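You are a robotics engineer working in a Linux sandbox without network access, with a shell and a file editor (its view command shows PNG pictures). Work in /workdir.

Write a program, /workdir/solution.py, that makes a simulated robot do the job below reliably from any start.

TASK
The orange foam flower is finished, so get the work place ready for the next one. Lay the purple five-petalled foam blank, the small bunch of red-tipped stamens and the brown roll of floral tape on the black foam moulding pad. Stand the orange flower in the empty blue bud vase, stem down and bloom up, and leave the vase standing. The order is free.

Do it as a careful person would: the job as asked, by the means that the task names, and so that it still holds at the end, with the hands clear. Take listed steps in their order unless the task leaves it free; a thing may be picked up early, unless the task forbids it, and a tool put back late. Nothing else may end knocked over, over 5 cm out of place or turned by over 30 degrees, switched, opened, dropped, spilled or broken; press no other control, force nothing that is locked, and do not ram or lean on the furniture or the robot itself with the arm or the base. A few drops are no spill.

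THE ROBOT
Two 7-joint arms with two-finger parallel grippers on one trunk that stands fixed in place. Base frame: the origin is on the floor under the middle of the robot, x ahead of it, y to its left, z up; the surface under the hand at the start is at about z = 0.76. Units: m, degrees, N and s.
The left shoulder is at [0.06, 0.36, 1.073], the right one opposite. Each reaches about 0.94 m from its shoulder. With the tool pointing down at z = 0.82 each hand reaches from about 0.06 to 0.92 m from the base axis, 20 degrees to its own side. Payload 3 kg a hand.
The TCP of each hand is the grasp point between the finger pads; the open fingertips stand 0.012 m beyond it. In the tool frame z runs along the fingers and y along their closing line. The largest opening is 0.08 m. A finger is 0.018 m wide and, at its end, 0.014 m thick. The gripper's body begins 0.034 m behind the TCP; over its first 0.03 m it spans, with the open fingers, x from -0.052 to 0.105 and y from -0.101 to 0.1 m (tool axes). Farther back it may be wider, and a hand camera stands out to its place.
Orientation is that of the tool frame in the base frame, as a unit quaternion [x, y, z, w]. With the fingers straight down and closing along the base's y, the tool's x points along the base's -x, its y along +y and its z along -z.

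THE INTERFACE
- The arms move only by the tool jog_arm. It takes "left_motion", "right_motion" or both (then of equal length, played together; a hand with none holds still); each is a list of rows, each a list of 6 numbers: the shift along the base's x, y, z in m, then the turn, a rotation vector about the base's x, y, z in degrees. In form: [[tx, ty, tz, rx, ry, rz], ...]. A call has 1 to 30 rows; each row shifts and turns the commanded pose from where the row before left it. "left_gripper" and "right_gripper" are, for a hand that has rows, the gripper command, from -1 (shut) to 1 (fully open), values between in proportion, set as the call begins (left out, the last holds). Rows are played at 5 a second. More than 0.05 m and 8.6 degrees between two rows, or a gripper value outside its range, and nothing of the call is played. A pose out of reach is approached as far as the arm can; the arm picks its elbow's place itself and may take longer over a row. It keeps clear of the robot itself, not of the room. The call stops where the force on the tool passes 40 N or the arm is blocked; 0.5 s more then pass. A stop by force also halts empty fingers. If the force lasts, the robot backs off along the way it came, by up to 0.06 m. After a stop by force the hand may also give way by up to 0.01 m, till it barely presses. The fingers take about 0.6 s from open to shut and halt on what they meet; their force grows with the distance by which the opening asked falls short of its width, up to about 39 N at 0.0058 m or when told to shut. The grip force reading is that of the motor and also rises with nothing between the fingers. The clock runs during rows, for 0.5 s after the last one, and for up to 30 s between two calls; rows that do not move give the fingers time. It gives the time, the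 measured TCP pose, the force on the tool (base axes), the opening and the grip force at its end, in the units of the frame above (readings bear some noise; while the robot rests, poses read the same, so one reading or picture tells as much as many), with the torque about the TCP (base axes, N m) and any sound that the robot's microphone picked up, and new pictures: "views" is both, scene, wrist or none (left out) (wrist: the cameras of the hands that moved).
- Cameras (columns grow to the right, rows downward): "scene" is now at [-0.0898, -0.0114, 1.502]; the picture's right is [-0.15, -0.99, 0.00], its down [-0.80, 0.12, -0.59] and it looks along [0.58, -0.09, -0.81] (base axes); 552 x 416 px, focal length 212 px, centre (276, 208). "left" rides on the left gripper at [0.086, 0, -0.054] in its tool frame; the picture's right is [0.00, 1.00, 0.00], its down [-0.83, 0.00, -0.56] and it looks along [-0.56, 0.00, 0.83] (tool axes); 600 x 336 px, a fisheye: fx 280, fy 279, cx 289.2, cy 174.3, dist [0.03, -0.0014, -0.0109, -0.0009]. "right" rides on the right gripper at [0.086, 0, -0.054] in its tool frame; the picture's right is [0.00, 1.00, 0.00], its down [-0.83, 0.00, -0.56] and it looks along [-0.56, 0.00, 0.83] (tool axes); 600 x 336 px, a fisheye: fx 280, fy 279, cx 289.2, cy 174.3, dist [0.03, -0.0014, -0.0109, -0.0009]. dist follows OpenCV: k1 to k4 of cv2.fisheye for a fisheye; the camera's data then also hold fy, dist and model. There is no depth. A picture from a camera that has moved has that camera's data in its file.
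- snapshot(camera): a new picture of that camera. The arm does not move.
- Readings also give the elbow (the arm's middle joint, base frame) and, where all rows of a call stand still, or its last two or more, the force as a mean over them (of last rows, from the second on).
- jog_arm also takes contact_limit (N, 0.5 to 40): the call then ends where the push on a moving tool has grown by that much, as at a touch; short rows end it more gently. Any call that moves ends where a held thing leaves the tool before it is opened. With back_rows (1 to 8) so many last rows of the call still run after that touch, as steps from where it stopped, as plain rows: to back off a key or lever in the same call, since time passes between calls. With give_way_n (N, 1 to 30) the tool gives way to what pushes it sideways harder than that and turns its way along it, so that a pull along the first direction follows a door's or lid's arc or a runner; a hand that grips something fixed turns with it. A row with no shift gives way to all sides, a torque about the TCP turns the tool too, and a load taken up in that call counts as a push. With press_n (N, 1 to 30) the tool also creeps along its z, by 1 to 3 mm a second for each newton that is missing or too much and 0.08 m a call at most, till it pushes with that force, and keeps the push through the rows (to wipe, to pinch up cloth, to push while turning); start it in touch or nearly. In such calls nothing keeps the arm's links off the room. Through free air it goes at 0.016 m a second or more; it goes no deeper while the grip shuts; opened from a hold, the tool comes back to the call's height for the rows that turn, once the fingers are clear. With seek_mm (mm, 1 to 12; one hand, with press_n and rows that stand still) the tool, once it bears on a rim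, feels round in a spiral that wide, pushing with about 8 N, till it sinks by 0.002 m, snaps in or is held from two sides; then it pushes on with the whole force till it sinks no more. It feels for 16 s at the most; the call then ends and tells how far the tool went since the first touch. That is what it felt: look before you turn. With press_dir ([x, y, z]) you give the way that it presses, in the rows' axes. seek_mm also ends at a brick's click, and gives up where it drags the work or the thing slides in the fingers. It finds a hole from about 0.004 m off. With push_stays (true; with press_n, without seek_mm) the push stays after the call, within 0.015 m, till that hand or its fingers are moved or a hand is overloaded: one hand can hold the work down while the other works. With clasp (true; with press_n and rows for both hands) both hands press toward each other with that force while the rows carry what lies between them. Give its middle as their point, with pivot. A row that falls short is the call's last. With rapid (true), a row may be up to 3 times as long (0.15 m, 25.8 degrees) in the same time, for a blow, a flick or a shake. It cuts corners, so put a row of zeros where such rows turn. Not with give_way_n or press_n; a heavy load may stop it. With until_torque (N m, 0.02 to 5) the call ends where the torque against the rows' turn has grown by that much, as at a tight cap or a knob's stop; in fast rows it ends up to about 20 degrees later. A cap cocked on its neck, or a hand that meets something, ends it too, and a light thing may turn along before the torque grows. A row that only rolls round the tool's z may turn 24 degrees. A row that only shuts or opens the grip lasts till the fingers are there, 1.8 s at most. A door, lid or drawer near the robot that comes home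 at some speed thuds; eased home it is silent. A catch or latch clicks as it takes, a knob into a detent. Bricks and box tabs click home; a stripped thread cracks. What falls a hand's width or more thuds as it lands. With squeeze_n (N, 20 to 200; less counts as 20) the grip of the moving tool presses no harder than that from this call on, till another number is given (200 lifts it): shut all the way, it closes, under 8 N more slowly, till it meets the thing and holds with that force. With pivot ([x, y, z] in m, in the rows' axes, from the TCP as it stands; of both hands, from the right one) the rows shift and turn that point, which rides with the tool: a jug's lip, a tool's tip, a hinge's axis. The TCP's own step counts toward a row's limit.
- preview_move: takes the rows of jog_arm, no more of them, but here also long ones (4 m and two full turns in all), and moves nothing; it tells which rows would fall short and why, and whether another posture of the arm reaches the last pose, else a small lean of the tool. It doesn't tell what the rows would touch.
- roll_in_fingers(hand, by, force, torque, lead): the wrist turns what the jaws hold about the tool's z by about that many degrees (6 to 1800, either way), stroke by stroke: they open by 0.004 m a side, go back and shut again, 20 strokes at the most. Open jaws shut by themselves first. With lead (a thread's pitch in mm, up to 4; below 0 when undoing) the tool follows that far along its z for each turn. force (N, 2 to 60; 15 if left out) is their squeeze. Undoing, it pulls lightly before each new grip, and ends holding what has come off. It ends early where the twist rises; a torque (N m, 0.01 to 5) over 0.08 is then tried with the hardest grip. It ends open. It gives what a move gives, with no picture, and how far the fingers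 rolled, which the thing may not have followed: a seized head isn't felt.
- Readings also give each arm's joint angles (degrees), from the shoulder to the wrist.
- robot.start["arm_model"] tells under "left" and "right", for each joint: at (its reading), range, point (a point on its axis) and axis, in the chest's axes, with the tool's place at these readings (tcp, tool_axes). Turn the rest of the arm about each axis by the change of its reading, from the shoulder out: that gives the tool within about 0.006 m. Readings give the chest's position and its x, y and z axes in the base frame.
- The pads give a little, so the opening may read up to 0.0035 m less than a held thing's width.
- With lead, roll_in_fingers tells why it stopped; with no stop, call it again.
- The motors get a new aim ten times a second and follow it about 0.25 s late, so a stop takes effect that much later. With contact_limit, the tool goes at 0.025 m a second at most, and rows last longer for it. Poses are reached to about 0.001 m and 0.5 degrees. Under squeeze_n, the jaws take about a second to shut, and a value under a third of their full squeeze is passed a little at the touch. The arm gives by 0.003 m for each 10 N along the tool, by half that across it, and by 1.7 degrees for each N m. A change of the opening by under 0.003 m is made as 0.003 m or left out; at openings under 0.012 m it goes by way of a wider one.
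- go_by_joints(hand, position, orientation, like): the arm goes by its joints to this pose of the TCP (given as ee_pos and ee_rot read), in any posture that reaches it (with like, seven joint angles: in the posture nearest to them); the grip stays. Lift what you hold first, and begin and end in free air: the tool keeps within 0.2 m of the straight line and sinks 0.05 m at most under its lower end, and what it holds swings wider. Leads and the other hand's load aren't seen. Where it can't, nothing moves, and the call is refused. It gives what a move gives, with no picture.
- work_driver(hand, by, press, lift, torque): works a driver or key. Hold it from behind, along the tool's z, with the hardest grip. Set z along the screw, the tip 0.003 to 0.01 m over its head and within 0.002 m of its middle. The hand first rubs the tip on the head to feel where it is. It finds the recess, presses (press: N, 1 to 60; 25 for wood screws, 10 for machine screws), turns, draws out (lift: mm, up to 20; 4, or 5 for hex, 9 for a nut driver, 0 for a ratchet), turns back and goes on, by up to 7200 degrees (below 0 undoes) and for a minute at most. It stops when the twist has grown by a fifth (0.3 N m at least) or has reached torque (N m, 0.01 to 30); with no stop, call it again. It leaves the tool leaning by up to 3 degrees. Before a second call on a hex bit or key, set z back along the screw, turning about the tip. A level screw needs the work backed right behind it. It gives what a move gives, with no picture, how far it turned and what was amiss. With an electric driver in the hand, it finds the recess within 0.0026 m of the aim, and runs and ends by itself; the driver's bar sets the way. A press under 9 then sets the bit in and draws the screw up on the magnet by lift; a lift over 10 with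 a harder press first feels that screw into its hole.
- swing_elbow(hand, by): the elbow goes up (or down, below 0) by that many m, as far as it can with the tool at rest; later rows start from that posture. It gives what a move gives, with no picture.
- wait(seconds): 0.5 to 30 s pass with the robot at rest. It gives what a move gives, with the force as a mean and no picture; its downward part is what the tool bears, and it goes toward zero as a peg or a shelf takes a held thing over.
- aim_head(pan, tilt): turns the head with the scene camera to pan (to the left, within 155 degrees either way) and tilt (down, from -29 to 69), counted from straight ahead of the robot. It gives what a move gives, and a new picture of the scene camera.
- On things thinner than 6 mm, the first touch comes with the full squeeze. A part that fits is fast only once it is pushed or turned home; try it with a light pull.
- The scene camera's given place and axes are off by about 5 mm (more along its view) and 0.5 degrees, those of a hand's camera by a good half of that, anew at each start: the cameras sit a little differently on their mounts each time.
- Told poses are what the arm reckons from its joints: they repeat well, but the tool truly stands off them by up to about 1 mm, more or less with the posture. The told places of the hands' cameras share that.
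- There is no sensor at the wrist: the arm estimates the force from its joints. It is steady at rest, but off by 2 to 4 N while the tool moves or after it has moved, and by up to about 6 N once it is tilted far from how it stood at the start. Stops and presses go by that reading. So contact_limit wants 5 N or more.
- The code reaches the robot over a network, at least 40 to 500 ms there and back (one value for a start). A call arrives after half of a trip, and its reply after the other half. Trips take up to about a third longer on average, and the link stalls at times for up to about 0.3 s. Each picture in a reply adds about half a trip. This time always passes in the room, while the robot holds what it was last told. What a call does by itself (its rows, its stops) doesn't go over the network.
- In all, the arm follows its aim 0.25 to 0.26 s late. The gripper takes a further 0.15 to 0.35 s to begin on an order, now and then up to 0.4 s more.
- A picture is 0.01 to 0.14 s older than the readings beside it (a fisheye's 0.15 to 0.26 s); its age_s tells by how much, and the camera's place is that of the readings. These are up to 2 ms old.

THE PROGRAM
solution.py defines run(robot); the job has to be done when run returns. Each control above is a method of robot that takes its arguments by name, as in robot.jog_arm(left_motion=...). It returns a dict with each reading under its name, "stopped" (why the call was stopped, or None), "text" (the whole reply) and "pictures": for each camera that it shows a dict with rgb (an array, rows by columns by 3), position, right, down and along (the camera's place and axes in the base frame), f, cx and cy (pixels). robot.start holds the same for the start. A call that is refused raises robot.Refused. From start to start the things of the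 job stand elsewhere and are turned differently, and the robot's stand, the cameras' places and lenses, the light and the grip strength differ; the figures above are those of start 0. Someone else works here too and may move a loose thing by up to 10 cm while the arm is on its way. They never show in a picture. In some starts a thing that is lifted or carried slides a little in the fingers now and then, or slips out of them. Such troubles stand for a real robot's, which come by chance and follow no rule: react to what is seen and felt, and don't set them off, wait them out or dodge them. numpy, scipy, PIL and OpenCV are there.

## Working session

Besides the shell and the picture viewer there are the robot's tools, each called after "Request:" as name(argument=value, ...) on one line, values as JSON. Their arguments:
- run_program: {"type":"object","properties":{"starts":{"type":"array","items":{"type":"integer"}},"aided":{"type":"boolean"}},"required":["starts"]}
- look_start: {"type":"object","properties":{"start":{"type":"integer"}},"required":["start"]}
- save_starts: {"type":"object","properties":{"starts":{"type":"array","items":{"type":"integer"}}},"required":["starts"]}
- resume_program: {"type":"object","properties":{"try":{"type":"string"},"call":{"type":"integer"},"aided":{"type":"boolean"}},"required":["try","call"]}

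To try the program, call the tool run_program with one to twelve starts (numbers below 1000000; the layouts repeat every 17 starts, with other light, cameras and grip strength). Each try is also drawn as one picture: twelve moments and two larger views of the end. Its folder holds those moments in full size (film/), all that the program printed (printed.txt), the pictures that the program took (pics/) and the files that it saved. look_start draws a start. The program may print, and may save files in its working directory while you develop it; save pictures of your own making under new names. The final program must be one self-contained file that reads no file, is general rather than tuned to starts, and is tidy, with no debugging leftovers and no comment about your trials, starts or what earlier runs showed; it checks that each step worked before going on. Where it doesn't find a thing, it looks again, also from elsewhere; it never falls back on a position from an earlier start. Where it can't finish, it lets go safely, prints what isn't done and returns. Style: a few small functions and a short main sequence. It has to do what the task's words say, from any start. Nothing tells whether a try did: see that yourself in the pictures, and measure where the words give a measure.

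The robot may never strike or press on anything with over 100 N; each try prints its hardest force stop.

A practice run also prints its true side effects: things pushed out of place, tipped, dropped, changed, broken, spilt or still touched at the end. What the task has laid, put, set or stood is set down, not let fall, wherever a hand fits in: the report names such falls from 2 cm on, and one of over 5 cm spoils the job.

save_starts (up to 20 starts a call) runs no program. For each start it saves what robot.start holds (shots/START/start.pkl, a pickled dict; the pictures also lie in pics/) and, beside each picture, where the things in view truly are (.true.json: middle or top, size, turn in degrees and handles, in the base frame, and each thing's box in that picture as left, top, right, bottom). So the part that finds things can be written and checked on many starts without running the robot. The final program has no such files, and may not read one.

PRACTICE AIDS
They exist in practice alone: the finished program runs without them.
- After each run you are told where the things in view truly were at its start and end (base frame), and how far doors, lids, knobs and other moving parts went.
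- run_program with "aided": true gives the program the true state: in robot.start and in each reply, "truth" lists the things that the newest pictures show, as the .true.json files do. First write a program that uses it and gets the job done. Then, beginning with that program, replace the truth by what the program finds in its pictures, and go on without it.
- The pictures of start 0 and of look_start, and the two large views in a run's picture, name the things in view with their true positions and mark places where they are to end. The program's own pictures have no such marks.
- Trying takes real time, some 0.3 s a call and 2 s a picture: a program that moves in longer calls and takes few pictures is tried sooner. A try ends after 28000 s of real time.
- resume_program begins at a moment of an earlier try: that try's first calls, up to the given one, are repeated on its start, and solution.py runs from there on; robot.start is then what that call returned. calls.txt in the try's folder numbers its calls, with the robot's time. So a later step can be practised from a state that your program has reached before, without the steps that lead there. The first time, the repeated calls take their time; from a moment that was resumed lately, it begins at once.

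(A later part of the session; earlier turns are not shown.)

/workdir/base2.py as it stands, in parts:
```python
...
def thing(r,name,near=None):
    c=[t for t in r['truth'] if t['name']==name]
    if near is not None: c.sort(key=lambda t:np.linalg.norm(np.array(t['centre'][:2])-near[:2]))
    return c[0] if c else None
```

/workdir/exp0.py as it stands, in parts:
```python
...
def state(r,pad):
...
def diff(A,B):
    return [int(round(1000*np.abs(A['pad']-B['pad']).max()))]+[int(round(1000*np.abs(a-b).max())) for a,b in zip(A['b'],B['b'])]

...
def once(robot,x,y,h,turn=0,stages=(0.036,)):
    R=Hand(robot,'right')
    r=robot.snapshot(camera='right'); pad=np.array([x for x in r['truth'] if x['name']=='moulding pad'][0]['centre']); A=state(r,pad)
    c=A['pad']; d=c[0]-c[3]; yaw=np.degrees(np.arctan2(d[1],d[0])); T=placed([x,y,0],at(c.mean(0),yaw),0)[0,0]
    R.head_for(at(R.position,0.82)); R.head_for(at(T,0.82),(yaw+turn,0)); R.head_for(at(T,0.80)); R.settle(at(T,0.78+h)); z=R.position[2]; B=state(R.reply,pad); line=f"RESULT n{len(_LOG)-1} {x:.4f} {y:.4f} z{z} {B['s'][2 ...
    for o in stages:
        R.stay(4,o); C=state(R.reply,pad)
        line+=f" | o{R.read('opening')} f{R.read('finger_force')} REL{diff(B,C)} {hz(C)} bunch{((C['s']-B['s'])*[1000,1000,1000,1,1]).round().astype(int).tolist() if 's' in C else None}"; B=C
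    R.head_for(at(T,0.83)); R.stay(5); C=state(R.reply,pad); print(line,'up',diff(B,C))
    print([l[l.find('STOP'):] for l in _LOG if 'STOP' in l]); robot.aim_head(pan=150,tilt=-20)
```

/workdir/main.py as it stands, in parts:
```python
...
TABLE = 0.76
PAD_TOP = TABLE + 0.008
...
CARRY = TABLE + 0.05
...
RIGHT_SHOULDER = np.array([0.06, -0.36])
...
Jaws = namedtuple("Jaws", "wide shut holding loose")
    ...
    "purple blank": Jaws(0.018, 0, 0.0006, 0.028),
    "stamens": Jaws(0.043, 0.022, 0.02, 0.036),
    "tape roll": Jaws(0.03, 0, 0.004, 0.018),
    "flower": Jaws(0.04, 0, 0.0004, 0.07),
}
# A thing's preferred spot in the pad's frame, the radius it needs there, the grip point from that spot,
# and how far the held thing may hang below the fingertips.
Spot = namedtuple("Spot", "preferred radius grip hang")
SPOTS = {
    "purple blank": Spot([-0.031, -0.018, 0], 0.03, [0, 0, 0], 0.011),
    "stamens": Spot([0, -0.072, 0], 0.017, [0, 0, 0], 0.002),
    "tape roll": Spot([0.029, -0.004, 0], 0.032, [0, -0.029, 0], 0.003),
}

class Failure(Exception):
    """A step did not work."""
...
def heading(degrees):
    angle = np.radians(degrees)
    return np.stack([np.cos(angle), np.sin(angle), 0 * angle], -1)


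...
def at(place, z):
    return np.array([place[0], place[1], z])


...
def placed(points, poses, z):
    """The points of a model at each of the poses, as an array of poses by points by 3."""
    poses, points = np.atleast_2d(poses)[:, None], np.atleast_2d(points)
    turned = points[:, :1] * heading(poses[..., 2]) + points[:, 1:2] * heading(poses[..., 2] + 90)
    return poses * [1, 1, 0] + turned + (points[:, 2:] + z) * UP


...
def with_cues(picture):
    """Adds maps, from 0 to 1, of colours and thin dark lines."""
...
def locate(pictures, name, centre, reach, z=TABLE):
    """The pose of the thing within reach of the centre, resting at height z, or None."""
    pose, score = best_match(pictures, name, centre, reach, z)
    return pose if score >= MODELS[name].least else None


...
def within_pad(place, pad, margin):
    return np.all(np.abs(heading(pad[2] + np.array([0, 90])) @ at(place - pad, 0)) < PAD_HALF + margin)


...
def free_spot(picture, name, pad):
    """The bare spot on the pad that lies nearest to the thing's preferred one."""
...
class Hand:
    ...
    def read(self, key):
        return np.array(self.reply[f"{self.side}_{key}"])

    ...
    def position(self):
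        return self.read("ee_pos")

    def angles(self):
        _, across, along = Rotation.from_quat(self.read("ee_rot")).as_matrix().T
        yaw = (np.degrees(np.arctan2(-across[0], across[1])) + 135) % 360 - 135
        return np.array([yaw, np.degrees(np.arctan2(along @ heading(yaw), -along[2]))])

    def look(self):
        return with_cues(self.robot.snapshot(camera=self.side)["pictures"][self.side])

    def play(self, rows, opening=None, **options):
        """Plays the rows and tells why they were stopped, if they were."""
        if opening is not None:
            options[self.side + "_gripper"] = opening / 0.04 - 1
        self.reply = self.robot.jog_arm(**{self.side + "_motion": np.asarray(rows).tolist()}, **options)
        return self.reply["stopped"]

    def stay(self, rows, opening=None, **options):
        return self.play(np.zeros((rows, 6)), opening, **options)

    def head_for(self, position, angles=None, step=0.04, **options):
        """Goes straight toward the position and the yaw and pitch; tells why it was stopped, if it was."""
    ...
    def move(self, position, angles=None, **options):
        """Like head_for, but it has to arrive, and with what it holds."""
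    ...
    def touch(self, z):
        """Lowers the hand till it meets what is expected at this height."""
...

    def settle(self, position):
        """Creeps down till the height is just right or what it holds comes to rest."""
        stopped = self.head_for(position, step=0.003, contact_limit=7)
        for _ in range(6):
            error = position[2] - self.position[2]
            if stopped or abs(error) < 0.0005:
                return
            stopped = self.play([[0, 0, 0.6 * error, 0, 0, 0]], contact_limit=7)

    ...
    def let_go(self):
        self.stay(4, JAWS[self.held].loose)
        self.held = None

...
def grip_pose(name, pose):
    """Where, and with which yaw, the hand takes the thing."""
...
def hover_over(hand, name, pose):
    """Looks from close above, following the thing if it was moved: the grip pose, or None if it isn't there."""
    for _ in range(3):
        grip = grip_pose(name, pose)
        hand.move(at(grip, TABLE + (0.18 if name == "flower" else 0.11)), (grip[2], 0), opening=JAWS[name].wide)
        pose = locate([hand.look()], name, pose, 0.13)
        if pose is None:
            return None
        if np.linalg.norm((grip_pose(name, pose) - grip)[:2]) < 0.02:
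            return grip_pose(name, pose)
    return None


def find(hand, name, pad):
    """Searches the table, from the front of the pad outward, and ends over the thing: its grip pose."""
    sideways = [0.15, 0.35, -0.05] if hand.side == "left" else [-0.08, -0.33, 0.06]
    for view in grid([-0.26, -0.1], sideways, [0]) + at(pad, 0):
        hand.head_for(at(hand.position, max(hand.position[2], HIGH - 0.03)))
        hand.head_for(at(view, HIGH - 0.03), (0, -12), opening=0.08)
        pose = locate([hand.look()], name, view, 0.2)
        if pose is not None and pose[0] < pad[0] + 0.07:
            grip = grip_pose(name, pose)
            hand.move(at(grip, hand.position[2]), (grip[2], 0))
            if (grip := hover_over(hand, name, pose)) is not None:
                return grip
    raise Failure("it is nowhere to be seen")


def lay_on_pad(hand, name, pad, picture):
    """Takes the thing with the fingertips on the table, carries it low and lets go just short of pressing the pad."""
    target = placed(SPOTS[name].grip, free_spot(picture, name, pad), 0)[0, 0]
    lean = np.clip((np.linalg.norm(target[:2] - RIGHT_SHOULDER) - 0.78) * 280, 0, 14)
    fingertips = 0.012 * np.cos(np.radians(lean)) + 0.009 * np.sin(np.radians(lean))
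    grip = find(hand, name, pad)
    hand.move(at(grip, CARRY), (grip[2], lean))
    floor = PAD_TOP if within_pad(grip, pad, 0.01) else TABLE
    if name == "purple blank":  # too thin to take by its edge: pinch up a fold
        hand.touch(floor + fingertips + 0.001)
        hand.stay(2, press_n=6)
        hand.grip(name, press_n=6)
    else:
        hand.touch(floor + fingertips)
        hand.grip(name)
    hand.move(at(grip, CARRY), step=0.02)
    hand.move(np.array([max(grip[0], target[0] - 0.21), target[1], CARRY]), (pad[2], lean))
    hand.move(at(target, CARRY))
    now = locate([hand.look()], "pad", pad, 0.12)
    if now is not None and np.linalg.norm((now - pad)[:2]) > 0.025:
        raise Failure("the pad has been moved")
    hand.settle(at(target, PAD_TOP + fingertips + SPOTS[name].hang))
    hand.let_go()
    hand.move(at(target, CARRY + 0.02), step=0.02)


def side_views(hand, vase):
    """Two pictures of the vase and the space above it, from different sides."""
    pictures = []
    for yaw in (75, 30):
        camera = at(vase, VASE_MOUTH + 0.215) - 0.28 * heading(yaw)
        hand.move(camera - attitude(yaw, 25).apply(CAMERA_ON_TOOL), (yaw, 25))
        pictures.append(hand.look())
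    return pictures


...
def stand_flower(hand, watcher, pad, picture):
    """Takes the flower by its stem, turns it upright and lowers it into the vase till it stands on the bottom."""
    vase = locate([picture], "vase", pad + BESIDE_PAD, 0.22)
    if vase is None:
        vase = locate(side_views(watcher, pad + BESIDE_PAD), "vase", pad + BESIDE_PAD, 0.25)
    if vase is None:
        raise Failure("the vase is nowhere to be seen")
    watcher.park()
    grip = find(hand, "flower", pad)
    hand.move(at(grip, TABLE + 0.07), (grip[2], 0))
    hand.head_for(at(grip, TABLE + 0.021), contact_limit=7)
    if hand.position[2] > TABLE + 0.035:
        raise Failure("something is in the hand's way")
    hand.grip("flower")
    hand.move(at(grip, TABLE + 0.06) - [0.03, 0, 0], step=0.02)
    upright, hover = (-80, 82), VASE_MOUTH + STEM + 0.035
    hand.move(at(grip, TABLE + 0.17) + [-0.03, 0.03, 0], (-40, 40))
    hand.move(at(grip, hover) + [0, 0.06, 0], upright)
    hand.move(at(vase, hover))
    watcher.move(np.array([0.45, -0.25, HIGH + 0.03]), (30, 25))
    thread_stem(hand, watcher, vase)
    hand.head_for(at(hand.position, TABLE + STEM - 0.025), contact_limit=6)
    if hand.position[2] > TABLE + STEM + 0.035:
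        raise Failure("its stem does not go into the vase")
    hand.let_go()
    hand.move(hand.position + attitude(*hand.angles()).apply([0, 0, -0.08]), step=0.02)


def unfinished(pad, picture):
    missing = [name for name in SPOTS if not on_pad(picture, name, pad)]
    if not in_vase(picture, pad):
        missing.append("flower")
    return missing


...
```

Request:
resume_program(try="031_start113", call=82, aided=true)

```text
start 113: the program crashed; ended at 185 s after 59 calls; force stops 0; side effects: bud vase was pushed out of place; moulding pad was pushed out of place; tape roll brown is still touched; picture: runs/036_start113/film.png
truly, at the start (base frame, m): floral tape roll middle [0.551, -0.18, 0.766], turned -107.0 degrees; moulding pad middle [0.807, -0.153, 0.766]; foam flower blank middle [0.6, -0.25, 0.76], its own corners [[0.576, -0.269, 0.76], [0.61, -0.278, 0.76], [0.63, -0.245, 0.76], [0.601, -0.221, 0.76]], 100% lying open; stamen bunch middle [0.568, -0.461, 0.763], turned -124.0 degrees; foam flower middle [0.628, 0.023, 0.775], turned -90.0 degrees; blue bud vase top [0.757, 0.007, 0.768], turned -98.0 degrees; foam flower blank middle [0.733, -0.305, 0.763], its own corners [[0.702, -0.306, 0.763], [0.724, -0.333, 0.763], [0.76, -0.319, 0.763], [0.752, -0.283, 0.763]], 100% lying open; bud vase middle [0.757, 0.007, 0.812], turned -98.0 degrees; iron middle [0.936, -0.386, 0.858], turned -63.0 degrees; foam leaf middle [0.736, 0.21, 0.764], its own corners [[0.725, 0.233, 0.764], [0.721, 0.192, 0.764], [0.742, 0.187, 0.764], [0.755, 0.227, 0.764]], 100% lying open; foam flower blank middle [0.791, -0.11, 0.769], its own corners [[0.764, -0.098, 0.769], [0.772, -0.132, 0.769], [0.81, -0.134, 0.769], [0.818, -0.098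, 0.769]], 100% lying open; cutting mat middle [0.875, -0.2, 0.761], turned -90.0 degrees; foam leaf middle [0.735, 0.312, 0.764], its own corners [[0.717, 0.33, 0.764], [0.727, 0.29, 0.764], [0.748, 0.292, 0.764], [0.747, 0.334, 0.764]], 100% lying open; blank tray middle [0.775, 0.26, 0.767], turned -90.0 degrees; sponge middle [0.755, -0.585, 0.776]; foam flower blank middle [0.811, 0.26, 0.764], its own corners [[0.781, 0.256, 0.764], [0.805, 0.231, 0.764], [0.839, 0.249, 0.764], [0.827, 0.284, 0.764]], 100% lying open
truly, at the end (base frame, m): floral tape roll middle [0.836, -0.163, 0.774], turned -98.0 degrees; moulding pad middle [0.717, -0.219, 0.771]; foam flower blank middle [0.74, -0.313, 0.77], its own corners [[0.714, -0.326, 0.769], [0.748, -0.337, 0.77], [0.769, -0.314, 0.772], [0.745, -0.287, 0.771]], 100% lying open; stamen bunch middle [0.79, -0.174, 0.769], turned -123.0 degrees; foam flower middle [0.627, 0.023, 0.777], turned -90.0 degrees; cutting mat middle [0.875, -0.201, 0.763], turned -90.0 degrees; floral tape roll middle [0.918, -0.131, 0.77], turned -90.0 degrees; loose tape end middle [0.917, -0.128, 0.775], its own corners [[0.926, -0.189, 0.764], [0.948, -0.146, 0.776], [0.947, -0.145, 0.765], [0.915, -0.191, 0.764]], 92% lying open; foam flower blank middle [0.738, -0.309, 0.766], its own corners [[0.708, -0.312, 0.767], [0.732, -0.338, 0.766], [0.766, -0.321, 0.766], [0.755, -0.285, 0.766]], 100% lying open; ball tool middle [0.995, -0.17, 0.769], turned 62.0 degrees; stamen bunch middle [0.934, -0.063, 0.767], turned -90.0 degrees; iron middle [0.937, -0.386, 0.859], turned -61.0 degrees; foam flower blank middle [0.666, -0.257, 0.772], its own corners [[0.66, -0.287, 0.771], [0.692, -0.272, 0.774], [0.685, -0.234, 0.774], [0.648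, -0.234, 0.77]], 100% lying open; finished foam flower middle [0.923, 0.006, 0.775], turned -90.0 degrees; mobile phone middle [1.023, -0.118, 0.767], turned -90.0 degrees; bud vase middle [0.739, 0.018, 0.816], turned -133.0 degrees
Traceback (most recent call last):
  File "solution.py", line 612, in run
    out.append(f"h{h} z{z} t{B['t'][2]}/{B['t'][3]:.0f} low{d(A,B)} REL{d(B,C)} wait{d(C,D)} grip{d(D,E)} up{d(E,F)} o{R.read('opening')}".replace(', ',','))
                                                                        ~^^^^^
  File "solution.py", line 603, in d
    def d(A,B): return diff(A,B)+[int(round(1000*np.abs(A['s']-B['s'])[:3].max())) if 's' in A and 's' in B else -1]
                       ~~~~^^^^^
  File "solution.py", line 563, in diff
    return [int(round(1000*np.abs(A['pad']-B['pad']).max()))]+[int(round(1000*np.abs(a-b).max())) for a,b in zip(A['b'],B['b'])]
                                           ~^^^^^^^
KeyError: 'pad'
```

```bash
cd /workdir && cat runs/036_start113/out.txt
```

```text
h0.0 z0.7842 t0.775/2 low[0,6,0,1] REL[5,13,3,1] wait[0,0,0,0] grip[0,1,0,0] up[0,0,0,0] o0.0079
h0.0005 z0.7851 t0.776/0 low[0,0,0,0] REL[0,1,0,0] wait[0,0,1,0] grip[0,0,0,0] up[0,0,0,0] o0.0079
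h0.004 z0.7878 t0.778/0 low[0,0,0,0] REL[0,0,0,0] wait[0,0,0,0] grip[3,2,2,2] up[1,0,0,0] o0.0079
h-0.001 z0.7845 t0.775/0 low[6,5,6,5] REL[2,1,1,1] wait[0,0,0,0] grip[1,0,1,0] up[0,0,0,0] o0.0079
h0.002 z0.7862 t0.777/0 low[0,0,0,0] REL[0,0,0,0] wait[0,0,1,0] grip[1,1,0,1] up[1,0,0,0] o0.0079
h0.0005 z0.7849 t0.775/0 low[1,0,0,0] REL[0,0,0,0] wait[0,0,0,0] grip[2,0,1,0] up[0,1,0,1] o0.0079
h0.004 z0.7884 t0.779/0 low[0,0,0,0] REL[0,0,0,0] wait[0,0,0,0] grip[1,1,1,1] up[1,0,0,0] o0.0079
h-0.001 z0.7815 t0.773/1 low[109,55,52] REL[12,3,0] wait[2,1,0] grip[45,13,1] up[6,1,0] o0.0083
```

```bash
cd /workdir && cat > exp.py <<'E'
PLAN=[0.001,0.003,0.005,0.002]*10
def run(robot):
    R=Hand(robot,'right'); out=[]
    def st(r):
        S=state(r,pad)
        for x in r['truth']:
            if x['name']=='stamen bunch' and abs(x['size'][1]-.064)<.002: S['s']=np.r_[x['centre'],x['yaw']+90,x['tilt'],x['foot_top_z'][0]]
        return S
    def d(A,B): return max(diff(A,B))
    def b(A,B): return int(round(1000*np.abs(A['s']-B['s'])[:2].max()))
    def fine(P):
        R.head_for(P+[0,0,0.002] if P[2]<R.position[2]-0.002 else P,step=0.003)
        for _ in range(6):
            e=P[2]-R.position[2]
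            if abs(e)<0.0003: break
            R.play([[0,0,0.6*e,0,0,0]])
    try:
        r=robot.snapshot(camera='right'); pad=np.array([x for x in r['truth'] if x['name']=='moulding pad'][0]['centre'])
        P=R.position-[0.012,0,0]; z0=0.7813; A=st(r); R.head_for(P); rel=A['s'][:3]-(P+[0.012,0,0]); ang=R.angles(); yaw0=A['s'][3]
        for k,h in enumerate(PLAN):
            fine(at(P,z0+h)); z=R.position[2]; B=st(R.reply)
            R.stay(4,0.036); R.stay(3); C=st(R.reply)
            line=f"h{h} z{z} s{B['s'][2]}/{B['s'][4]:.0f} low{d(A,B)} REL{d(B,C)} b{b(B,C)} s{C['s'][2]}/{C['s'][4]:.0f}"
            for t in range(3):
                dy=(C['s'][3]-yaw0+180)%360-180; g=at(C['s'][:3]-Rotation.from_euler('z',dy,degrees=True).apply(rel),0)
                if t or np.linalg.norm((g-R.position)[:2])>0.003 or abs(dy+ang[0]-R.angles()[0])>6:
                    R.head_for(at(R.position,0.792),opening=0.04); R.head_for(at(g,0.792),(ang[0]+dy,ang[1]))
                fine(at(R.position,0.7813-0.0004*t)); z0=R.position[2]; R.stay(5,0.022); R.head_for(at(R.position,0.792),step=0.004); A=st(R.reply)
                line+=f" pick{d(C,A)} o{R.read('opening')}"; C=A
                if R.read('finger_force')>5: break
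            out.append(line)
            if R.read('finger_force')<5: break
            R.head_for(at(P,0.792),ang); A=st(R.reply)
    except Exception as e: print(repr(e))
    finally:
        open('out.txt','w').write('\n'.join(out)+'\n')
    robot.aim_head(pan=150,tilt=-20)
E
cat main.py hook.py exp0.py exp.py > solution.py
```

```text
(no output)
```

Request:
resume_program(try="031_start106", call=53, aided=true)

```text
start 106: the program ran to its end; ended at 257 s after 168 calls; force stops 0; side effects: moulding pad is still touched; flower blank is still touched; picture: runs/037_start106/film.png
truly, at the start (base frame, m): floral tape roll middle [0.356, -0.071, 0.766], turned -94.0 degrees; moulding pad middle [0.707, -0.003, 0.766]; foam flower blank middle [0.5, -0.1, 0.76], its own corners [[0.476, -0.119, 0.76], [0.51, -0.128, 0.76], [0.53, -0.095, 0.76], [0.501, -0.071, 0.76]], 100% lying open; stamen bunch middle [0.438, -0.01, 0.763], turned 30.0 degrees; foam flower middle [0.528, 0.173, 0.775], turned -90.0 degrees; blue bud vase top [0.712, 0.166, 0.768], turned 135.0 degrees; iron middle [0.836, -0.236, 0.858], turned -63.0 degrees; foam flower blank middle [0.633, -0.155, 0.763], its own corners [[0.602, -0.156, 0.763], [0.624, -0.183, 0.763], [0.66, -0.169, 0.763], [0.652, -0.133, 0.763]], 100% lying open; foam leaf middle [0.636, 0.36, 0.764], its own corners [[0.625, 0.384, 0.764], [0.621, 0.342, 0.764], [0.642, 0.338, 0.764], [0.655, 0.377, 0.764]], 100% lying open; cutting mat middle [0.775, -0.05, 0.761], turned -90.0 degrees; foam leaf middle [0.635, 0.462, 0.764], its own corners [[0.617, 0.48, 0.764], [0.627, 0.44, 0.764], [0.648, 0.443, 0.764], [0.647, 0.485, 0.764]], 100% lying open; foam flower blank middle [0.691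, 0.04, 0.769], its own corners [[0.664, 0.052, 0.769], [0.672, 0.018, 0.769], [0.71, 0.016, 0.769], [0.718, 0.053, 0.769]], 100% lying open; blank tray middle [0.675, 0.41, 0.767], turned -90.0 degrees; foam flower blank middle [0.711, 0.41, 0.764], its own corners [[0.681, 0.406, 0.764], [0.705, 0.381, 0.764], [0.739, 0.399, 0.764], [0.727, 0.434, 0.764]], 100% lying open; bud vase middle [0.712, 0.166, 0.812], turned 135.0 degrees; sponge middle [0.655, -0.435, 0.776]
truly, at the end (base frame, m): floral tape roll middle [0.356, -0.071, 0.766], turned -94.0 degrees; moulding pad middle [0.732, -0.02, 0.776]; foam flower blank middle [0.699, -0.036, 0.777], its own corners [[0.687, -0.06, 0.783], [0.719, -0.052, 0.777], [0.723, -0.018, 0.772], [0.687, -0.016, 0.773]], 94% lying open; stamen bunch middle [0.734, -0.072, 0.775], turned 69.0 degrees; foam flower middle [0.534, 0.186, 0.776], turned -87.0 degrees; blue bud vase top [0.721, 0.179, 0.77], turned 134.0 degrees; foam flower blank middle [0.706, 0.009, 0.771], its own corners [[0.677, 0.016, 0.772], [0.691, -0.016, 0.772], [0.729, -0.011, 0.771], [0.73, 0.027, 0.771]], 100% lying open; cutting mat middle [0.779, -0.038, 0.763], turned -92.0 degrees; foam flower blank middle [0.632, -0.142, 0.766], its own corners [[0.602, -0.142, 0.766], [0.623, -0.17, 0.766], [0.659, -0.157, 0.766], [0.651, -0.12, 0.766]], 100% lying open; loose tape end middle [0.82, 0.028, 0.775], its own corners [[0.834, -0.028, 0.765], [0.854, 0.013, 0.776], [0.853, 0.014, 0.764], [0.823, -0.03, 0.764]], 86% lying open; floral tape roll middle [0.824, 0.03, 0.77], turned -92.0 degrees; iron middle [0.835, -0.228, 0.859], turned -63.0 degrees; ball tool middle [0.899, -0.014, 0.769], turned -87.0 degrees; stamen bunch middle [0.84, 0.096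, 0.767], turned -92.0 degrees; mobile phone middle [0.928, 0.039, 0.767], turned -91.0 degrees; finished foam flower middle [0.832, 0.165, 0.775], turned -91.0 degrees
```

```bash
cd /workdir && cat runs/037_start106/out.txt
```

```text
h0.001 z0.7821 s0.773/6 low0 REL1 b0 s0.772/4 pick2 o0.0266
h0.003 z0.7843 s0.775/3 low0 REL2 b2 s0.771/3 pick0 o0.0266
h0.005 z0.7862 s0.776/2 low0 REL0 b1 s0.771/2 pick1 o0.0266
h0.002 z0.783 s0.773/2 low0 REL0 b0 s0.771/2 pick0 o0.0266
h0.001 z0.7825 s0.773/2 low0 REL0 b1 s0.771/2 pick0 o0.0266
h0.003 z0.7843 s0.774/2 low0 REL0 b0 s0.772/3 pick1 o0.0266
h0.005 z0.7865 s0.777/2 low0 REL0 b6 s0.771/2 pick1 o0.0266
h0.002 z0.7828 s0.773/2 low0 REL1 b1 s0.771/2 pick1 o0.0262
h0.001 z0.783 s0.774/2 low0 REL0 b0 s0.771/3 pick1 o0.0266
h0.003 z0.784 s0.774/2 low0 REL1 b0 s0.771/3 pick3 o0.0266
h0.005 z0.7859 s0.776/2 low0 REL9 b8 s0.773/28 pick17 o0.0232 pick22 o0.0213 pick30 o0.0224
```

```bash
cd /workdir && ls runs | tail -3 && python3 - <<'E'
import pickle,glob,numpy as np
from scipy.spatial.transform import Rotation
for d in sorted(glob.glob('runs/0[01]*')):
    try: D=pickle.load(open(d+'/data.pkl','rb'))
    except Exception: continue
    for i,x in enumerate(D):
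        if len(x)<5 or x[0]!='lay_on_pad' or not x[2]: continue
        a=Rotation.from_quat(x[4]).as_matrix()[:,2]
        for t in x[2]:
            if 'centre' in t and t['centre'][2]>0.785 and np.linalg.norm((np.array(t['centre'])-x[3])[:2])<0.045:
                rel=(1000*(np.array(t['centre'])-x[3])).round(1)
                low=t['foot_top_z'][0] if 'foot_top_z' in t else min(c[2] for c in t['corners'])
                print(d[5:],i,t['name'][:14],'lean',round(np.degrees(np.arcsin(a[0]))),rel.tolist(),'tilt',t.get('tilt'),'low',round(1000*(low-x[3][2]),1))
E
for r in runs/031* runs/019*; do grep -h "lay_on_pad/grip" $r/log.txt | sed -E 's/.*, (0\.[0-9]+)\] a\[ *-?[0-9.]+ +(-?[0-9.]+) *\].* o([0-9.]+) .*/\1,\2,o\3/' | tr '\n' ' '; echo; done
```

```text
035_start103
036_start113
037_start106
017_start43 4 foam flower bl lean 0 [-0.6, 2.2, -17.5] tilt None low -30.5
017_start43 13 stamen bunch lean 0 [29.0, 4.0, -11.6] tilt 171 low -19.6
017_start43 18 floral tape ro lean 0 [-2.0, 27.5, -6.7] tilt 1 low -12.7
017_start44 4 foam flower bl lean 0 [1.9, -0.2, -14.9] tilt None low -22.9
017_start44 18 floral tape ro lean 0 [-1.6, 27.2, -5.8] tilt 0 low -12.8
017_start44 37 stamen bunch lean 0 [27.8, 1.6, -8.5] tilt 2 low -11.5
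017_start48 4 foam flower bl lean 0 [-0.1, -0.1, -15.8] tilt None low -20.8
017_start48 9 stamen bunch lean 0 [-26.4, -2.1, -9.7] tilt 4 low -13.7
017_start48 14 floral tape ro lean 0 [-2.6, 27.5, -7.5] tilt 0 low -13.5
017_start52 4 foam flower bl lean 0 [0.1, 0.2, -14.0] tilt None low -22.0
017_start52 12 foam flower bl lean 0 [-6.5, -1.5, -11.3] tilt None low -14.3
017_start52 21 stamen bunch lean 0 [-26.4, -2.0, -10.1] tilt 4 low -14.1
017_start52 26 floral tape ro lean 0 [-2.2, 26.6, -9.4] tilt 0 low -16.4
017_start52 44 foam flower bl lean 0 [-5.1, -1.4, -8.1] tilt None low -9.1
017_start52 52 foam flower bl lean 0 [-6.9, -1.4, -7.0] tilt None low -13.0
017_start52 74 foam flower bl lean 0 [-6.5, -1.6, -4.4] tilt None low -8.4
017_start52 82 foam flower bl lean 0 [-8.3, -2.8, -3.7] tilt None low -5.7
017_start59 4 foam flower bl lean 0 [-0.2, 0.8, -14.4] tilt None low -24.4
017_start59 9 floral tape ro lean 0 [-1.8, 27.3, -6.5] tilt 1 low -12.5
017_start59 14 stamen bunch lean 0 [25.6, 2.2, -9.8] tilt 2 low -13.8
017_start62 4 foam flower bl lean 0 [2.6, 1.4, -16.2] tilt None low -21.2
017_start62 10 stamen bunch lean 0 [-26.0, -1.5, -9.7] tilt 6 low -13.7
017_start62 15 floral tape ro lean 5 [-2.8, 27.9, -7.8] tilt 0 low -13.8
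0.774,0.,o0.0019 0.7723,-0.,o0.0266 0.7724,-0.,o0.008 
0.7736,0.,o0.0024 0.7721,0.,o0.0264 0.7721,0.,o0.0078 
0.7742,0.,o0.0025 0.7728,1.,o0.0266 0.7735,5.,o0.0084 
0.7735,0.,o0.002 0.7722,-0.,o0.0265 0.7728,7.,o0.0082 
0.7737,-0.,o0.0024 0.7723,-0.,o0.0267 0.7724,0.,o0.008 
0.774,0.,o0.0022 0.7726,0.,o0.0266 0.7725,-0.,o0.0081 
0.774,-0.,o0.0024 0.7728,0.,o0.0267 0.7728,-0.,o0.0 0.7727,0.,o0.0081 
0.774,0.,o0.002 0.7727,0.,o0.0264 0.7735,5.,o0.0079 
0.7743,-0.,o0.002 0.7726,0.,o0.0268 0.7725,0.,o0.008 
0.774,0.,o0.0022 0.7723,-0.,o0.0269 0.7724,0.,o0.0084 
0.7738,0.,o0.0028 0.7725,-0.,o0.0269 0.7794,-0.,o0.0238 0.7731,5.,o0.008 0.7798,-0.,o0.0266 
0.7743,0.,o0.0021 0.7726,0.,o0.0266 0.7725,0.,o0.0 0.7728,0.,o0.008 
0.7738,0.,o0.0018 0.7725,-0.,o0.0265 0.7725,-0.,o0.0078 
0.774,0.,o0.002 0.7727,0.,o0.0265 0.7727,0.,o0.0082 
```

```bash
cd /workdir && sed -n 38,50p runs/031_start106/calls.txt | tr '\n' ';'; cat > exp.py <<'E'
def run(robot):
    R=Hand(robot,'right'); out=[]
    def st(r):
        for x in r['truth']:
            if x['name']=='stamen bunch' and abs(x['size'][1]-.064)<.002: return np.r_[x['centre'],x['yaw']+90,x['tilt']]
    def fine(P):
        for _ in range(7):
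            e=P[2]-R.position[2]
            if abs(e)<0.0002: break
            R.play([[0,0,0.6*e,0,0,0]])
    try:
        R.reply=robot.snapshot(camera='right'); s=st(R.reply); R.reply=robot.start
        for k,c in enumerate([0,0.0005,0.001,0.0015,0.002]*5):
            d=heading(s[3]); d=d if d[1]>0 else -d
            if k==0: sign=np.sign(heading(s[3])@heading(121))
            yaw=s[3] if sign>0 else s[3]+180; g=s[:3]+0.026*heading(yaw); gy=(yaw+60)%180-60 if k==0 else (yaw-gy+90)%180-90+gy
            R.head_for(at(g,0.80),(gy,0),opening=0.043); R.touch(0.772); zt=R.position[2]; ft=R.read('force')[2]
            if c: fine(at(g,zt+c))
            z=R.position[2]; R.stay(5,0.022); z2=R.position[2]; R.head_for(at(g,0.81),step=0.02); a=st(R.reply); za=R.position[2]
            R.head_for(at(g,0.81)+[0.1,0,0]); R.head_for(at(g,0.81)); R.stay(10); b=st(R.reply)
            out.append(f"c{c} zt{zt} F{ft} z{z} {z2} o{R.read('opening')} rel{1000*(a[2]-za):.1f}/{a[4]:.0f} {1000*(b[2]-R.position[2]):.1f}/{b[4]:.0f}")
            R.head_for(at(g,0.775),step=0.005); R.stay(4,0.043); R.head_for(at(g,0.80)); s=st(R.reply)
            if s[4]>90: sign_flip=1
    except Exception as e: print(repr(e))
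    finally:
        open('out.txt','w').write('\n'.join(out)+'\n')
    robot.aim_head(pan=150,tilt=-20)
E
cat main.py hook.py exp0.py exp.py > solution.py
```

```text
38 49.4 s jog_arm;39 49.5 s snapshot;40 50.8 s jog_arm;41 52.8 s jog_arm;42 52.9 s snapshot;43 55.6 s jog_arm;44 57.1 s jog_arm;45 57.2 s snapshot;46 58.5 s jog_arm;47 60.5 s jog_arm;48 62.3 s jog_arm;49 64.3 s jog_arm;50 65.3 s jog_arm;
```

Request:
resume_program(try="031_start106", call=45, aided=true)

```text
start 106: the program ran to its end; ended at 564 s after 366 calls; force stops 1, the hardest at 40 N; side effects: none; picture: runs/038_start106/film.png
truly, at the start (base frame, m): floral tape roll middle [0.356, -0.071, 0.766], turned -94.0 degrees; moulding pad middle [0.707, -0.003, 0.766]; foam flower blank middle [0.5, -0.1, 0.76], its own corners [[0.476, -0.119, 0.76], [0.51, -0.128, 0.76], [0.53, -0.095, 0.76], [0.501, -0.071, 0.76]], 100% lying open; stamen bunch middle [0.438, -0.01, 0.763], turned 30.0 degrees; foam flower middle [0.528, 0.173, 0.775], turned -90.0 degrees; blue bud vase top [0.712, 0.166, 0.768], turned 135.0 degrees; iron middle [0.836, -0.236, 0.858], turned -63.0 degrees; foam flower blank middle [0.633, -0.155, 0.763], its own corners [[0.602, -0.156, 0.763], [0.624, -0.183, 0.763], [0.66, -0.169, 0.763], [0.652, -0.133, 0.763]], 100% lying open; foam leaf middle [0.636, 0.36, 0.764], its own corners [[0.625, 0.384, 0.764], [0.621, 0.342, 0.764], [0.642, 0.338, 0.764], [0.655, 0.377, 0.764]], 100% lying open; cutting mat middle [0.775, -0.05, 0.761], turned -90.0 degrees; foam leaf middle [0.635, 0.462, 0.764], its own corners [[0.617, 0.48, 0.764], [0.627, 0.44, 0.764], [0.648, 0.443, 0.764], [0.647, 0.485, 0.764]], 100% lying open; foam flower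 blank middle [0.691, 0.04, 0.769], its own corners [[0.664, 0.052, 0.769], [0.672, 0.018, 0.769], [0.71, 0.016, 0.769], [0.718, 0.053, 0.769]], 100% lying open; blank tray middle [0.675, 0.41, 0.767], turned -90.0 degrees; foam flower blank middle [0.711, 0.41, 0.764], its own corners [[0.681, 0.406, 0.764], [0.705, 0.381, 0.764], [0.739, 0.399, 0.764], [0.727, 0.434, 0.764]], 100% lying open; bud vase middle [0.712, 0.166, 0.812], turned 135.0 degrees; sponge middle [0.655, -0.435, 0.776]
truly, at the end (base frame, m): floral tape roll middle [0.356, -0.071, 0.766], turned -94.0 degrees; moulding pad middle [0.707, -0.003, 0.766]; foam flower blank middle [0.677, -0.023, 0.772], its own corners [[0.655, -0.041, 0.773], [0.689, -0.045, 0.769], [0.705, -0.015, 0.769], [0.673, 0.0, 0.771]], 93% lying open; stamen bunch middle [0.455, -0.012, 0.763], turned -86.0 degrees; foam flower middle [0.528, 0.173, 0.775], turned -90.0 degrees; blue bud vase top [0.712, 0.166, 0.768], turned 135.0 degrees; foam flower blank middle [0.633, -0.155, 0.763], its own corners [[0.602, -0.156, 0.763], [0.624, -0.183, 0.763], [0.66, -0.169, 0.763], [0.652, -0.133, 0.763]], 100% lying open; foam flower blank middle [0.691, 0.04, 0.769], its own corners [[0.664, 0.052, 0.769], [0.672, 0.018, 0.769], [0.71, 0.016, 0.769], [0.718, 0.053, 0.769]], 100% lying open; bud vase middle [0.712, 0.166, 0.812], turned 135.0 degrees; cutting mat middle [0.775, -0.05, 0.761], turned -90.0 degrees; loose tape end middle [0.817, 0.018, 0.773], its own corners [[0.835, -0.038, 0.763], [0.848, 0.004, 0.774], [0.848, 0.005, 0.763], [0.825, -0.041, 0.763]], 93% lying open; floral tape roll middle [0.818, 0.019, 0.768], turned -90.0 degrees; foam leaf middle [0.635, 0.462, 0.764], its own corners [[0.617, 0.48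, 0.764], [0.627, 0.44, 0.764], [0.648, 0.443, 0.764], [0.647, 0.485, 0.764]], 100% lying open; foam leaf middle [0.636, 0.36, 0.764], its own corners [[0.625, 0.384, 0.764], [0.621, 0.342, 0.764], [0.642, 0.338, 0.764], [0.655, 0.377, 0.764]], 100% lying open; finished foam flower middle [0.823, 0.156, 0.773], turned -90.0 degrees; iron middle [0.836, -0.236, 0.858], turned -63.0 degrees
```

```bash
cd /workdir && sort runs/038_start106/out.txt
```

```text
c0 zt0.7723 F0.3 z0.7723 0.7723 o0.0266 rel-10.1/2 -9.5/2
c0 zt0.7723 F0.7 z0.7723 0.7728 o0.0266 rel-9.7/2 -9.8/2
c0 zt0.7725 F1.3 z0.7725 0.7725 o0.0266 rel-9.3/5 -10.0/5
c0 zt0.7726 F0.8 z0.7726 0.7726 o0.0266 rel-9.3/2 -10.6/2
c0 zt0.7726 F2.1 z0.7726 0.7726 o0.0266 rel-9.9/4 -10.2/4
c0.0005 zt0.7723 F3.0 z0.7735 0.7735 o0.0266 rel-10.5/5 -10.9/5
c0.0005 zt0.7724 F1.1 z0.7737 0.7737 o0.0266 rel-11.3/4 -10.4/4
c0.0005 zt0.7724 F1.6 z0.7735 0.773 o0.0266 rel-9.7/3 -10.5/2
c0.0005 zt0.7726 F1.1 z0.7729 0.7729 o0.0266 rel-10.0/4 -10.4/3
c0.0005 zt0.7726 F2.4 z0.7724 0.7736 o0.0266 rel-10.8/4 -10.3/4
c0.001 zt0.7724 F2.4 z0.7735 0.7734 o0.0266 rel-10.1/6 -11.1/5
c0.001 zt0.7725 F2.0 z0.7735 0.7735 o0.0266 rel-10.4/2 -11.2/3
c0.001 zt0.7726 F2.3 z0.7736 0.7735 o0.0266 rel-11.2/2 -11.0/2
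c0.001 zt0.7727 F0.9 z0.7734 0.7735 o0.0266 rel-11.2/4 -10.2/4
c0.001 zt0.7728 F0.9 z0.7738 0.7737 o0.0266 rel-10.9/1 -10.9/1
c0.0015 zt0.7723 F1.1 z0.7732 0.7733 o0.0266 rel-11.1/2 -11.1/2
c0.0015 zt0.7724 F0.5 z0.7744 0.7743 o0.0255 rel-10.1/12 -10.2/12
c0.0015 zt0.7724 F0.8 z0.7736 0.7735 o0.0266 rel-11.1/2 -10.3/2
c0.0015 zt0.7726 F1.6 z0.7745 0.7735 o0.0266 rel-10.5/2 -10.6/2
c0.0015 zt0.7726 F1.9 z0.7739 0.7739 o0.0266 rel-10.8/4 -11.4/4
c0.002 zt0.7724 F1.5 z0.7746 0.7746 o0.0228 rel-46.7/2 -46.7/2
c0.002 zt0.7725 F-0.2 z0.7745 0.7745 o0.0266 rel-11.1/4 -11.9/4
c0.002 zt0.7726 F0.3 z0.7744 0.7747 o0.0224 rel-11.6/4 -11.7/4
c0.002 zt0.7726 F1.3 z0.7745 0.7745 o0.0266 rel-12.2/4 -12.2/4
c0.002 zt0.7727 F1.1 z0.7746 0.7749 o0.0224 rel-12.0/3 -12.1/4
```

```bash
cd /workdir && cat > exp.py <<'E'
def run(robot):
    R=Hand(robot,'right'); out=[]
    def st(r):
        S=state(r,pad); t=[x for x in r['truth'] if x['name']=='floral tape roll' and abs(x['size'][0]-.065)<.002 and np.linalg.norm((np.array(x['centre'])-pad)[:2])<0.09]
        S['t']=np.r_[t[0]['centre'],t[0]['tilt']]; return S
    def d(A,B): return max(diff(A,B))
    try:
        r=robot.snapshot(camera='right'); pad=np.array([x for x in r['truth'] if x['name']=='moulding pad'][0]['centre'])
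        P=R.position; z0=0.784
        for k,h in enumerate([0.005]+[0.003,0.006,0.010]*12):
            A=st(r if k==0 else R.reply)
            R.settle(at(P,z0+h)); z=R.position[2]; B=st(R.reply)
            R.stay(6,0.018); C=st(R.reply)
            R.settle(at(P,0.785)); z0=R.position[2]; R.stay(5,0); R.head_for(at(P,0.798),step=0.004); F=st(R.reply)
            out.append(f"h{h} t{B['t'][2]}/{B['t'][3]:.0f} low{d(A,B)} REL{d(B,C)} t{C['t'][2]} pick{d(C,F)}")
    except Exception as e: print(repr(e))
    finally:
        open('out.txt','w').write('\n'.join(out)+'\n')
    robot.aim_head(pan=150,tilt=-20)
E
cat main.py hook.py exp0.py exp.py > solution.py
```

```text
(no output)
```

Request:
resume_program(try="031_start113", call=82, aided=true)

```text
start 113: the program ran to its end; ended at 440 s after 236 calls; force stops 0; side effects: tape roll brown is still touched; picture: runs/039_start113/film.png
truly, at the start (base frame, m): floral tape roll middle [0.551, -0.18, 0.766], turned -107.0 degrees; moulding pad middle [0.807, -0.153, 0.766]; foam flower blank middle [0.6, -0.25, 0.76], its own corners [[0.576, -0.269, 0.76], [0.61, -0.278, 0.76], [0.63, -0.245, 0.76], [0.601, -0.221, 0.76]], 100% lying open; stamen bunch middle [0.568, -0.461, 0.763], turned -124.0 degrees; foam flower middle [0.628, 0.023, 0.775], turned -90.0 degrees; blue bud vase top [0.757, 0.007, 0.768], turned -98.0 degrees; foam flower blank middle [0.733, -0.305, 0.763], its own corners [[0.702, -0.306, 0.763], [0.724, -0.333, 0.763], [0.76, -0.319, 0.763], [0.752, -0.283, 0.763]], 100% lying open; bud vase middle [0.757, 0.007, 0.812], turned -98.0 degrees; iron middle [0.936, -0.386, 0.858], turned -63.0 degrees; foam leaf middle [0.736, 0.21, 0.764], its own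 corners [[0.725, 0.233, 0.764], [0.721, 0.192, 0.764], [0.742, 0.187, 0.764], [0.755, 0.227, 0.764]], 100% lying open; foam flower blank middle [0.791, -0.11, 0.769], its own corners [[0.764, -0.098, 0.769], [0.772, -0.132, 0.769], [0.81, -0.134, 0.769], [0.818, -0.098, 0.769]], 100% lying open; cutting mat middle [0.875, -0.2, 0.761], turned -90.0 degrees; foam leaf middle [0.735, 0.312, 0.764], its own corners [[0.717, 0.33, 0.764], [0.727, 0.29, 0.764], [0.748, 0.292, 0.764], [0.747, 0.334, 0.764]], 100% lying open; blank tray middle [0.775, 0.26, 0.767], turned -90.0 degrees; sponge middle [0.755, -0.585, 0.776]; foam flower blank middle [0.811, 0.26, 0.764], its own corners [[0.781, 0.256, 0.764], [0.805, 0.231, 0.764], [0.839, 0.249, 0.764], [0.827, 0.284, 0.764]], 100% lying open
truly, at the end (base frame, m): floral tape roll middle [0.837, -0.163, 0.788], turned -93.0 degrees; moulding pad middle [0.804, -0.15, 0.766]; foam flower blank middle [0.785, -0.218, 0.773], its own corners [[0.778, -0.246, 0.773], [0.809, -0.228, 0.777], [0.806, -0.197, 0.776], [0.769, -0.197, 0.772]], 100% lying open; stamen bunch middle [0.801, -0.24, 0.78], turned -20.0 degrees; foam flower middle [0.628, 0.023, 0.775], turned -90.0 degrees; blue bud vase top [0.757, 0.007, 0.768], turned -98.0 degrees; cutting mat middle [0.875, -0.2, 0.761], turned -90.0 degrees; foam flower blank middle [0.784, -0.109, 0.769], its own corners [[0.755, -0.1, 0.769], [0.767, -0.133, 0.769], [0.805, -0.132, 0.769], [0.81, -0.094, 0.769]], 100% lying open; loose tape end middle [0.918, -0.132, 0.773], its own corners [[0.933, -0.189, 0.763], [0.948, -0.146, 0.774], [0.947, -0.145, 0.763], [0.922, -0.191, 0.763]], 95% lying open; floral tape roll middle [0.918, -0.131, 0.768], turned -90.0 degrees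; ball tool middle [0.995, -0.17, 0.768], turned -39.0 degrees; foam flower blank middle [0.733, -0.305, 0.763], its own corners [[0.702, -0.306, 0.763], [0.724, -0.334, 0.763], [0.76, -0.319, 0.763], [0.752, -0.283, 0.763]], 100% lying open; iron middle [0.936, -0.386, 0.858], turned -63.0 degrees; stamen bunch middle [0.934, -0.063, 0.766], turned -90.0 degrees; finished foam flower middle [0.923, 0.006, 0.773], turned -90.0 degrees; mobile phone middle [1.023, -0.118, 0.766], turned -90.0 degrees
```

```bash
cd /workdir && sort -s -k1,1 runs/039_start113/out.txt
```

```text
h0.003 t0.777/1 low1 REL0 t0.775 pick0
h0.003 t0.778/0 low0 REL0 t0.775 pick3
h0.003 t0.777/0 low0 REL1 t0.775 pick0
h0.003 t0.778/0 low0 REL1 t0.775 pick2
h0.003 t0.778/0 low1 REL3 t0.775 pick1
h0.003 t0.777/0 low1 REL3 t0.775 pick2
h0.003 t0.778/0 low0 REL0 t0.775 pick1
h0.003 t0.778/1 low0 REL0 t0.775 pick2
h0.003 t0.778/0 low0 REL0 t0.775 pick1
h0.003 t0.778/0 low0 REL1 t0.775 pick5
h0.003 t0.778/0 low0 REL1 t0.775 pick2
h0.003 t0.778/0 low0 REL0 t0.775 pick1
h0.005 t0.781/2 low1 REL4 t0.775 pick4
h0.006 t0.78/0 low0 REL0 t0.775 pick10
h0.006 t0.781/0 low1 REL1 t0.775 pick1
h0.006 t0.78/0 low0 REL0 t0.775 pick0
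h0.006 t0.78/0 low2 REL3 t0.775 pick1
h0.006 t0.78/1 low0 REL1 t0.775 pick1
h0.006 t0.781/0 low4 REL1 t0.775 pick4
h0.006 t0.781/0 low0 REL1 t0.775 pick4
h0.006 t0.781/0 low0 REL1 t0.775 pick1
h0.006 t0.781/0 low0 REL0 t0.775 pick1
h0.006 t0.78/0 low1 REL0 t0.775 pick1
h0.006 t0.781/0 low0 REL0 t0.775 pick1
h0.006 t0.781/0 low0 REL0 t0.775 pick1
h0.01 t0.785/0 low1 REL0 t0.775 pick1
h0.01 t0.785/0 low1 REL1 t0.775 pick2
h0.01 t0.784/0 low0 REL1 t0.775 pick48
h0.01 t0.782/4 low1 REL1 t0.775 pick2
h0.01 t0.785/0 low0 REL3 t0.775 pick2
h0.01 t0.786/0 low1 REL1 t0.775 pick1
h0.01 t0.786/0 low0 REL1 t0.775 pick1
h0.01 t0.785/0 low0 REL0 t0.775 pick1
h0.01 t0.785/0 low0 REL1 t0.775 pick1
h0.01 t0.785/1 low0 REL0 t0.775 pick1
h0.01 t0.785/0 low0 REL0 t0.775 pick2
h0.01 t0.785/0 low0 REL0 t0.775 pick1
```

```bash
cd /workdir && cp main.py main_v3.py && python3 - <<'E'
s=open('main.py').read()
def rep(a,b):
    global s
    assert s.count(a)==1,(s.count(a),a)
    s=s.replace(a,b)
rep('''    "stamens": Jaws(0.043, 0.022, 0.02, 0.036),
    "tape roll": Jaws(0.03, 0, 0.004, 0.018),
''','''    "tape roll": Jaws(0.03, 0, 0.004, 0.018),
    "stamens": Jaws(0.043, 0.022, 0.02, 0.036),
''')
rep('''# and how far the held thing may hang below the fingertips.
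Spot = namedtuple("Spot", "preferred radius grip hang")''','''# and the fingertips' height over the pad as they let go.
Spot = namedtuple("Spot", "preferred radius grip height")''')
rep('''    "purple blank": Spot([-0.031, -0.018, 0], 0.03, [0, 0, 0], 0.011),
    "stamens": Spot([0, -0.072, 0], 0.017, [0, 0, 0], 0.002),
    "tape roll": Spot([0.029, -0.004, 0], 0.032, [0, -0.029, 0], 0.003),
''','''    "purple blank": Spot([-0.031, -0.018, 0], 0.03, [0, 0, 0], 0.011),
    "tape roll": Spot([0.029, -0.004, 0], 0.032, [0, -0.029, 0], 0.009),
    "stamens": Spot([0, -0.066, 0], 0.021, [0, -0.008, 0], 0.002),
''')
rep('''    """Looks from close above, following the thing if it was moved: the grip pose, or None if it isn't there."""''',
'''    """Looks from close above, following the thing if it was moved: its pose, or None if it isn't there."""''')
rep('''        if pose is None:
            return None
        if np.linalg.norm((grip_pose(name, pose) - grip)[:2]) < 0.02:
            return grip_pose(name, pose)
    return None
''','''        if pose is None or np.linalg.norm((grip_pose(name, pose) - grip)[:2]) < 0.02:
            return pose
    return None
''')
rep('''and ends over the thing: its grip pose."""''','''and ends over the thing: its pose."""''')
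rep('''            if (grip := hover_over(hand, name, pose)) is not None:
                return grip
''','''            if (pose := hover_over(hand, name, pose)) is not None:
                return pose
''')
a=s.index('def lay_on_pad'); b=s.index('def side_views')
s=s[:a]+'''def take(hand, name, pad, fingertips):
    """Lowers the hand, whose fingertips are this far below the TCP, and shuts it on the thing."""
    on_the_pad = within_pad(hand.position, pad, 0.01)
    if name == "purple blank":  # too thin to take by its edge: pinch up a fold
        hand.touch((PAD_TOP if on_the_pad else TABLE) + fingertips + 0.001)
        hand.stay(2, press_n=6)
        hand.grip(name, press_n=6)
    elif on_the_pad:  # the soft pad shifts when it is pressed
        hand.settle(PAD_TOP + fingertips + 0.0015)
        hand.grip(name)
    else:
        hand.touch(TABLE + fingertips)
        hand.settle(hand.position[2] + 0.0008)
        hand.grip(name)


def lay_on_pad(hand, name, pad, picture):
    """Takes the thing, carries it low and lets go just short of pressing the pad."""
    target = placed(SPOTS[name].grip, free_spot(picture, name, pad), 0)[0, 0]
    lean = np.clip((np.linalg.norm(target[:2] - RIGHT_SHOULDER) - 0.78) * 280, 0, 14)
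    fingertips = 0.012 * np.cos(np.radians(lean)) + 0.009 * np.sin(np.radians(lean))
    pose = find(hand, name, pad)
    grip = grip_pose(name, pose)
    if name == "stamens":  # leaves room for the wire, whichever way it points
        target += 0.011 * heading(pad[2] + pose[2] - grip[2])
    hand.move(at(grip, CARRY), (grip[2], lean))
    take(hand, name, pad, fingertips)
    hand.move(at(grip, CARRY), step=0.02)
    hand.move(np.array([max(grip[0], target[0] - 0.21), target[1], CARRY]), (pad[2], lean))
    hand.move(at(target, CARRY))
    now = locate([hand.look()], "pad", pad, 0.12)
    if now is not None and np.linalg.norm((now - pad)[:2]) > 0.025:
        raise Failure("the pad has been moved")
    hand.settle(PAD_TOP + fingertips + SPOTS[name].height)
    hand.let_go()
    hand.move(at(target, CARRY + 0.02), step=0.02)


'''+s[b:]
rep('''    grip = find(hand, "flower", pad)
''','''    grip = grip_pose("flower", find(hand, "flower", pad))
''')
rep('''    def settle(self, position):
        """Creeps down till the height is just right or what it holds comes to rest."""
        stopped = self.head_for(position, step=0.003, contact_limit=7)
        for _ in range(6):
            error = position[2] - self.position[2]
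''','''    def settle(self, z):
        """Creeps till the height is just right or the hand meets something."""
        stopped = self.head_for(at(self.position, z), step=0.003, contact_limit=7)
        for _ in range(6):
            error = z - self.position[2]
''')
open('main.py','w').write(s)
E
sed -i 's/R.settle(at(T,0.78+h))/R.settle(0.78+h)/' exp0.py
python3 - <<'E'
# which spots would be chosen, on earlier pictures that hold blank and tape but no stamens, or only the blank
import pickle,glob,numpy as np,main as M
for d,i in (('017_start59',11),('017_start44',20),('017_start44',27)):
    D=pickle.load(open(f'/workdir/runs/{d}/data.pkl','rb'))
    if D[i][0]!='view_pad': print(d,[k for k,x in enumerate(D) if x[0]=='view_pad']); continue
    p=M.with_cues(D[i][1]); pad=M.locate([p],'pad',M.at(D[i][3]+[.05,0,0],0),0.1)
    s=M.free_spot(p,'stamens',pad); print(d,i,M.unfinished(pad,p),(M.heading(pad[2]+np.array([0,90]))@M.at(s-pad,0)).round(3))
for d in sorted(glob.glob('/workdir/runs/031*')):
    D=pickle.load(open(d+'/data.pkl','rb')); i=[k for k,x in enumerate(D) if x[0]=='view_pad'][3]
    p=M.with_cues(D[i][1]); pad=M.locate([p],'pad',M.at(D[i][3]+[.05,0,0],0),0.1)
    print(d[-3:],[(M.heading(pad[2]+np.array([0,90]))@M.at(M.free_spot(p,n,pad)-pad,0)).round(3).tolist() for n in('tape roll','stamens')])
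E
```

```text
017_start59 11 ['stamens', 'flower'] [ 0.    -0.063]
017_start44 20 ['stamens', 'flower'] [-0.    -0.066]
017_start44 [0, 1, 5, 6, 10, 11, 14, 15, 19, 20, 29, 30, 33, 34, 38, 39]
106 [[0.029, -0.004], [0.0, -0.066]]
107 [[0.029, -0.01], [0.0, -0.066]]
108 [[0.032, -0.007], [0.0, -0.066]]
109 [[0.032, -0.007], [0.0, -0.066]]
110 [[0.029, -0.004], [0.0, -0.066]]
111 [[0.029, -0.004], [0.0, -0.066]]
112 [[0.029, -0.004], [0.0, -0.066]]
113 [[0.029, -0.01], [0.0, -0.066]]
```

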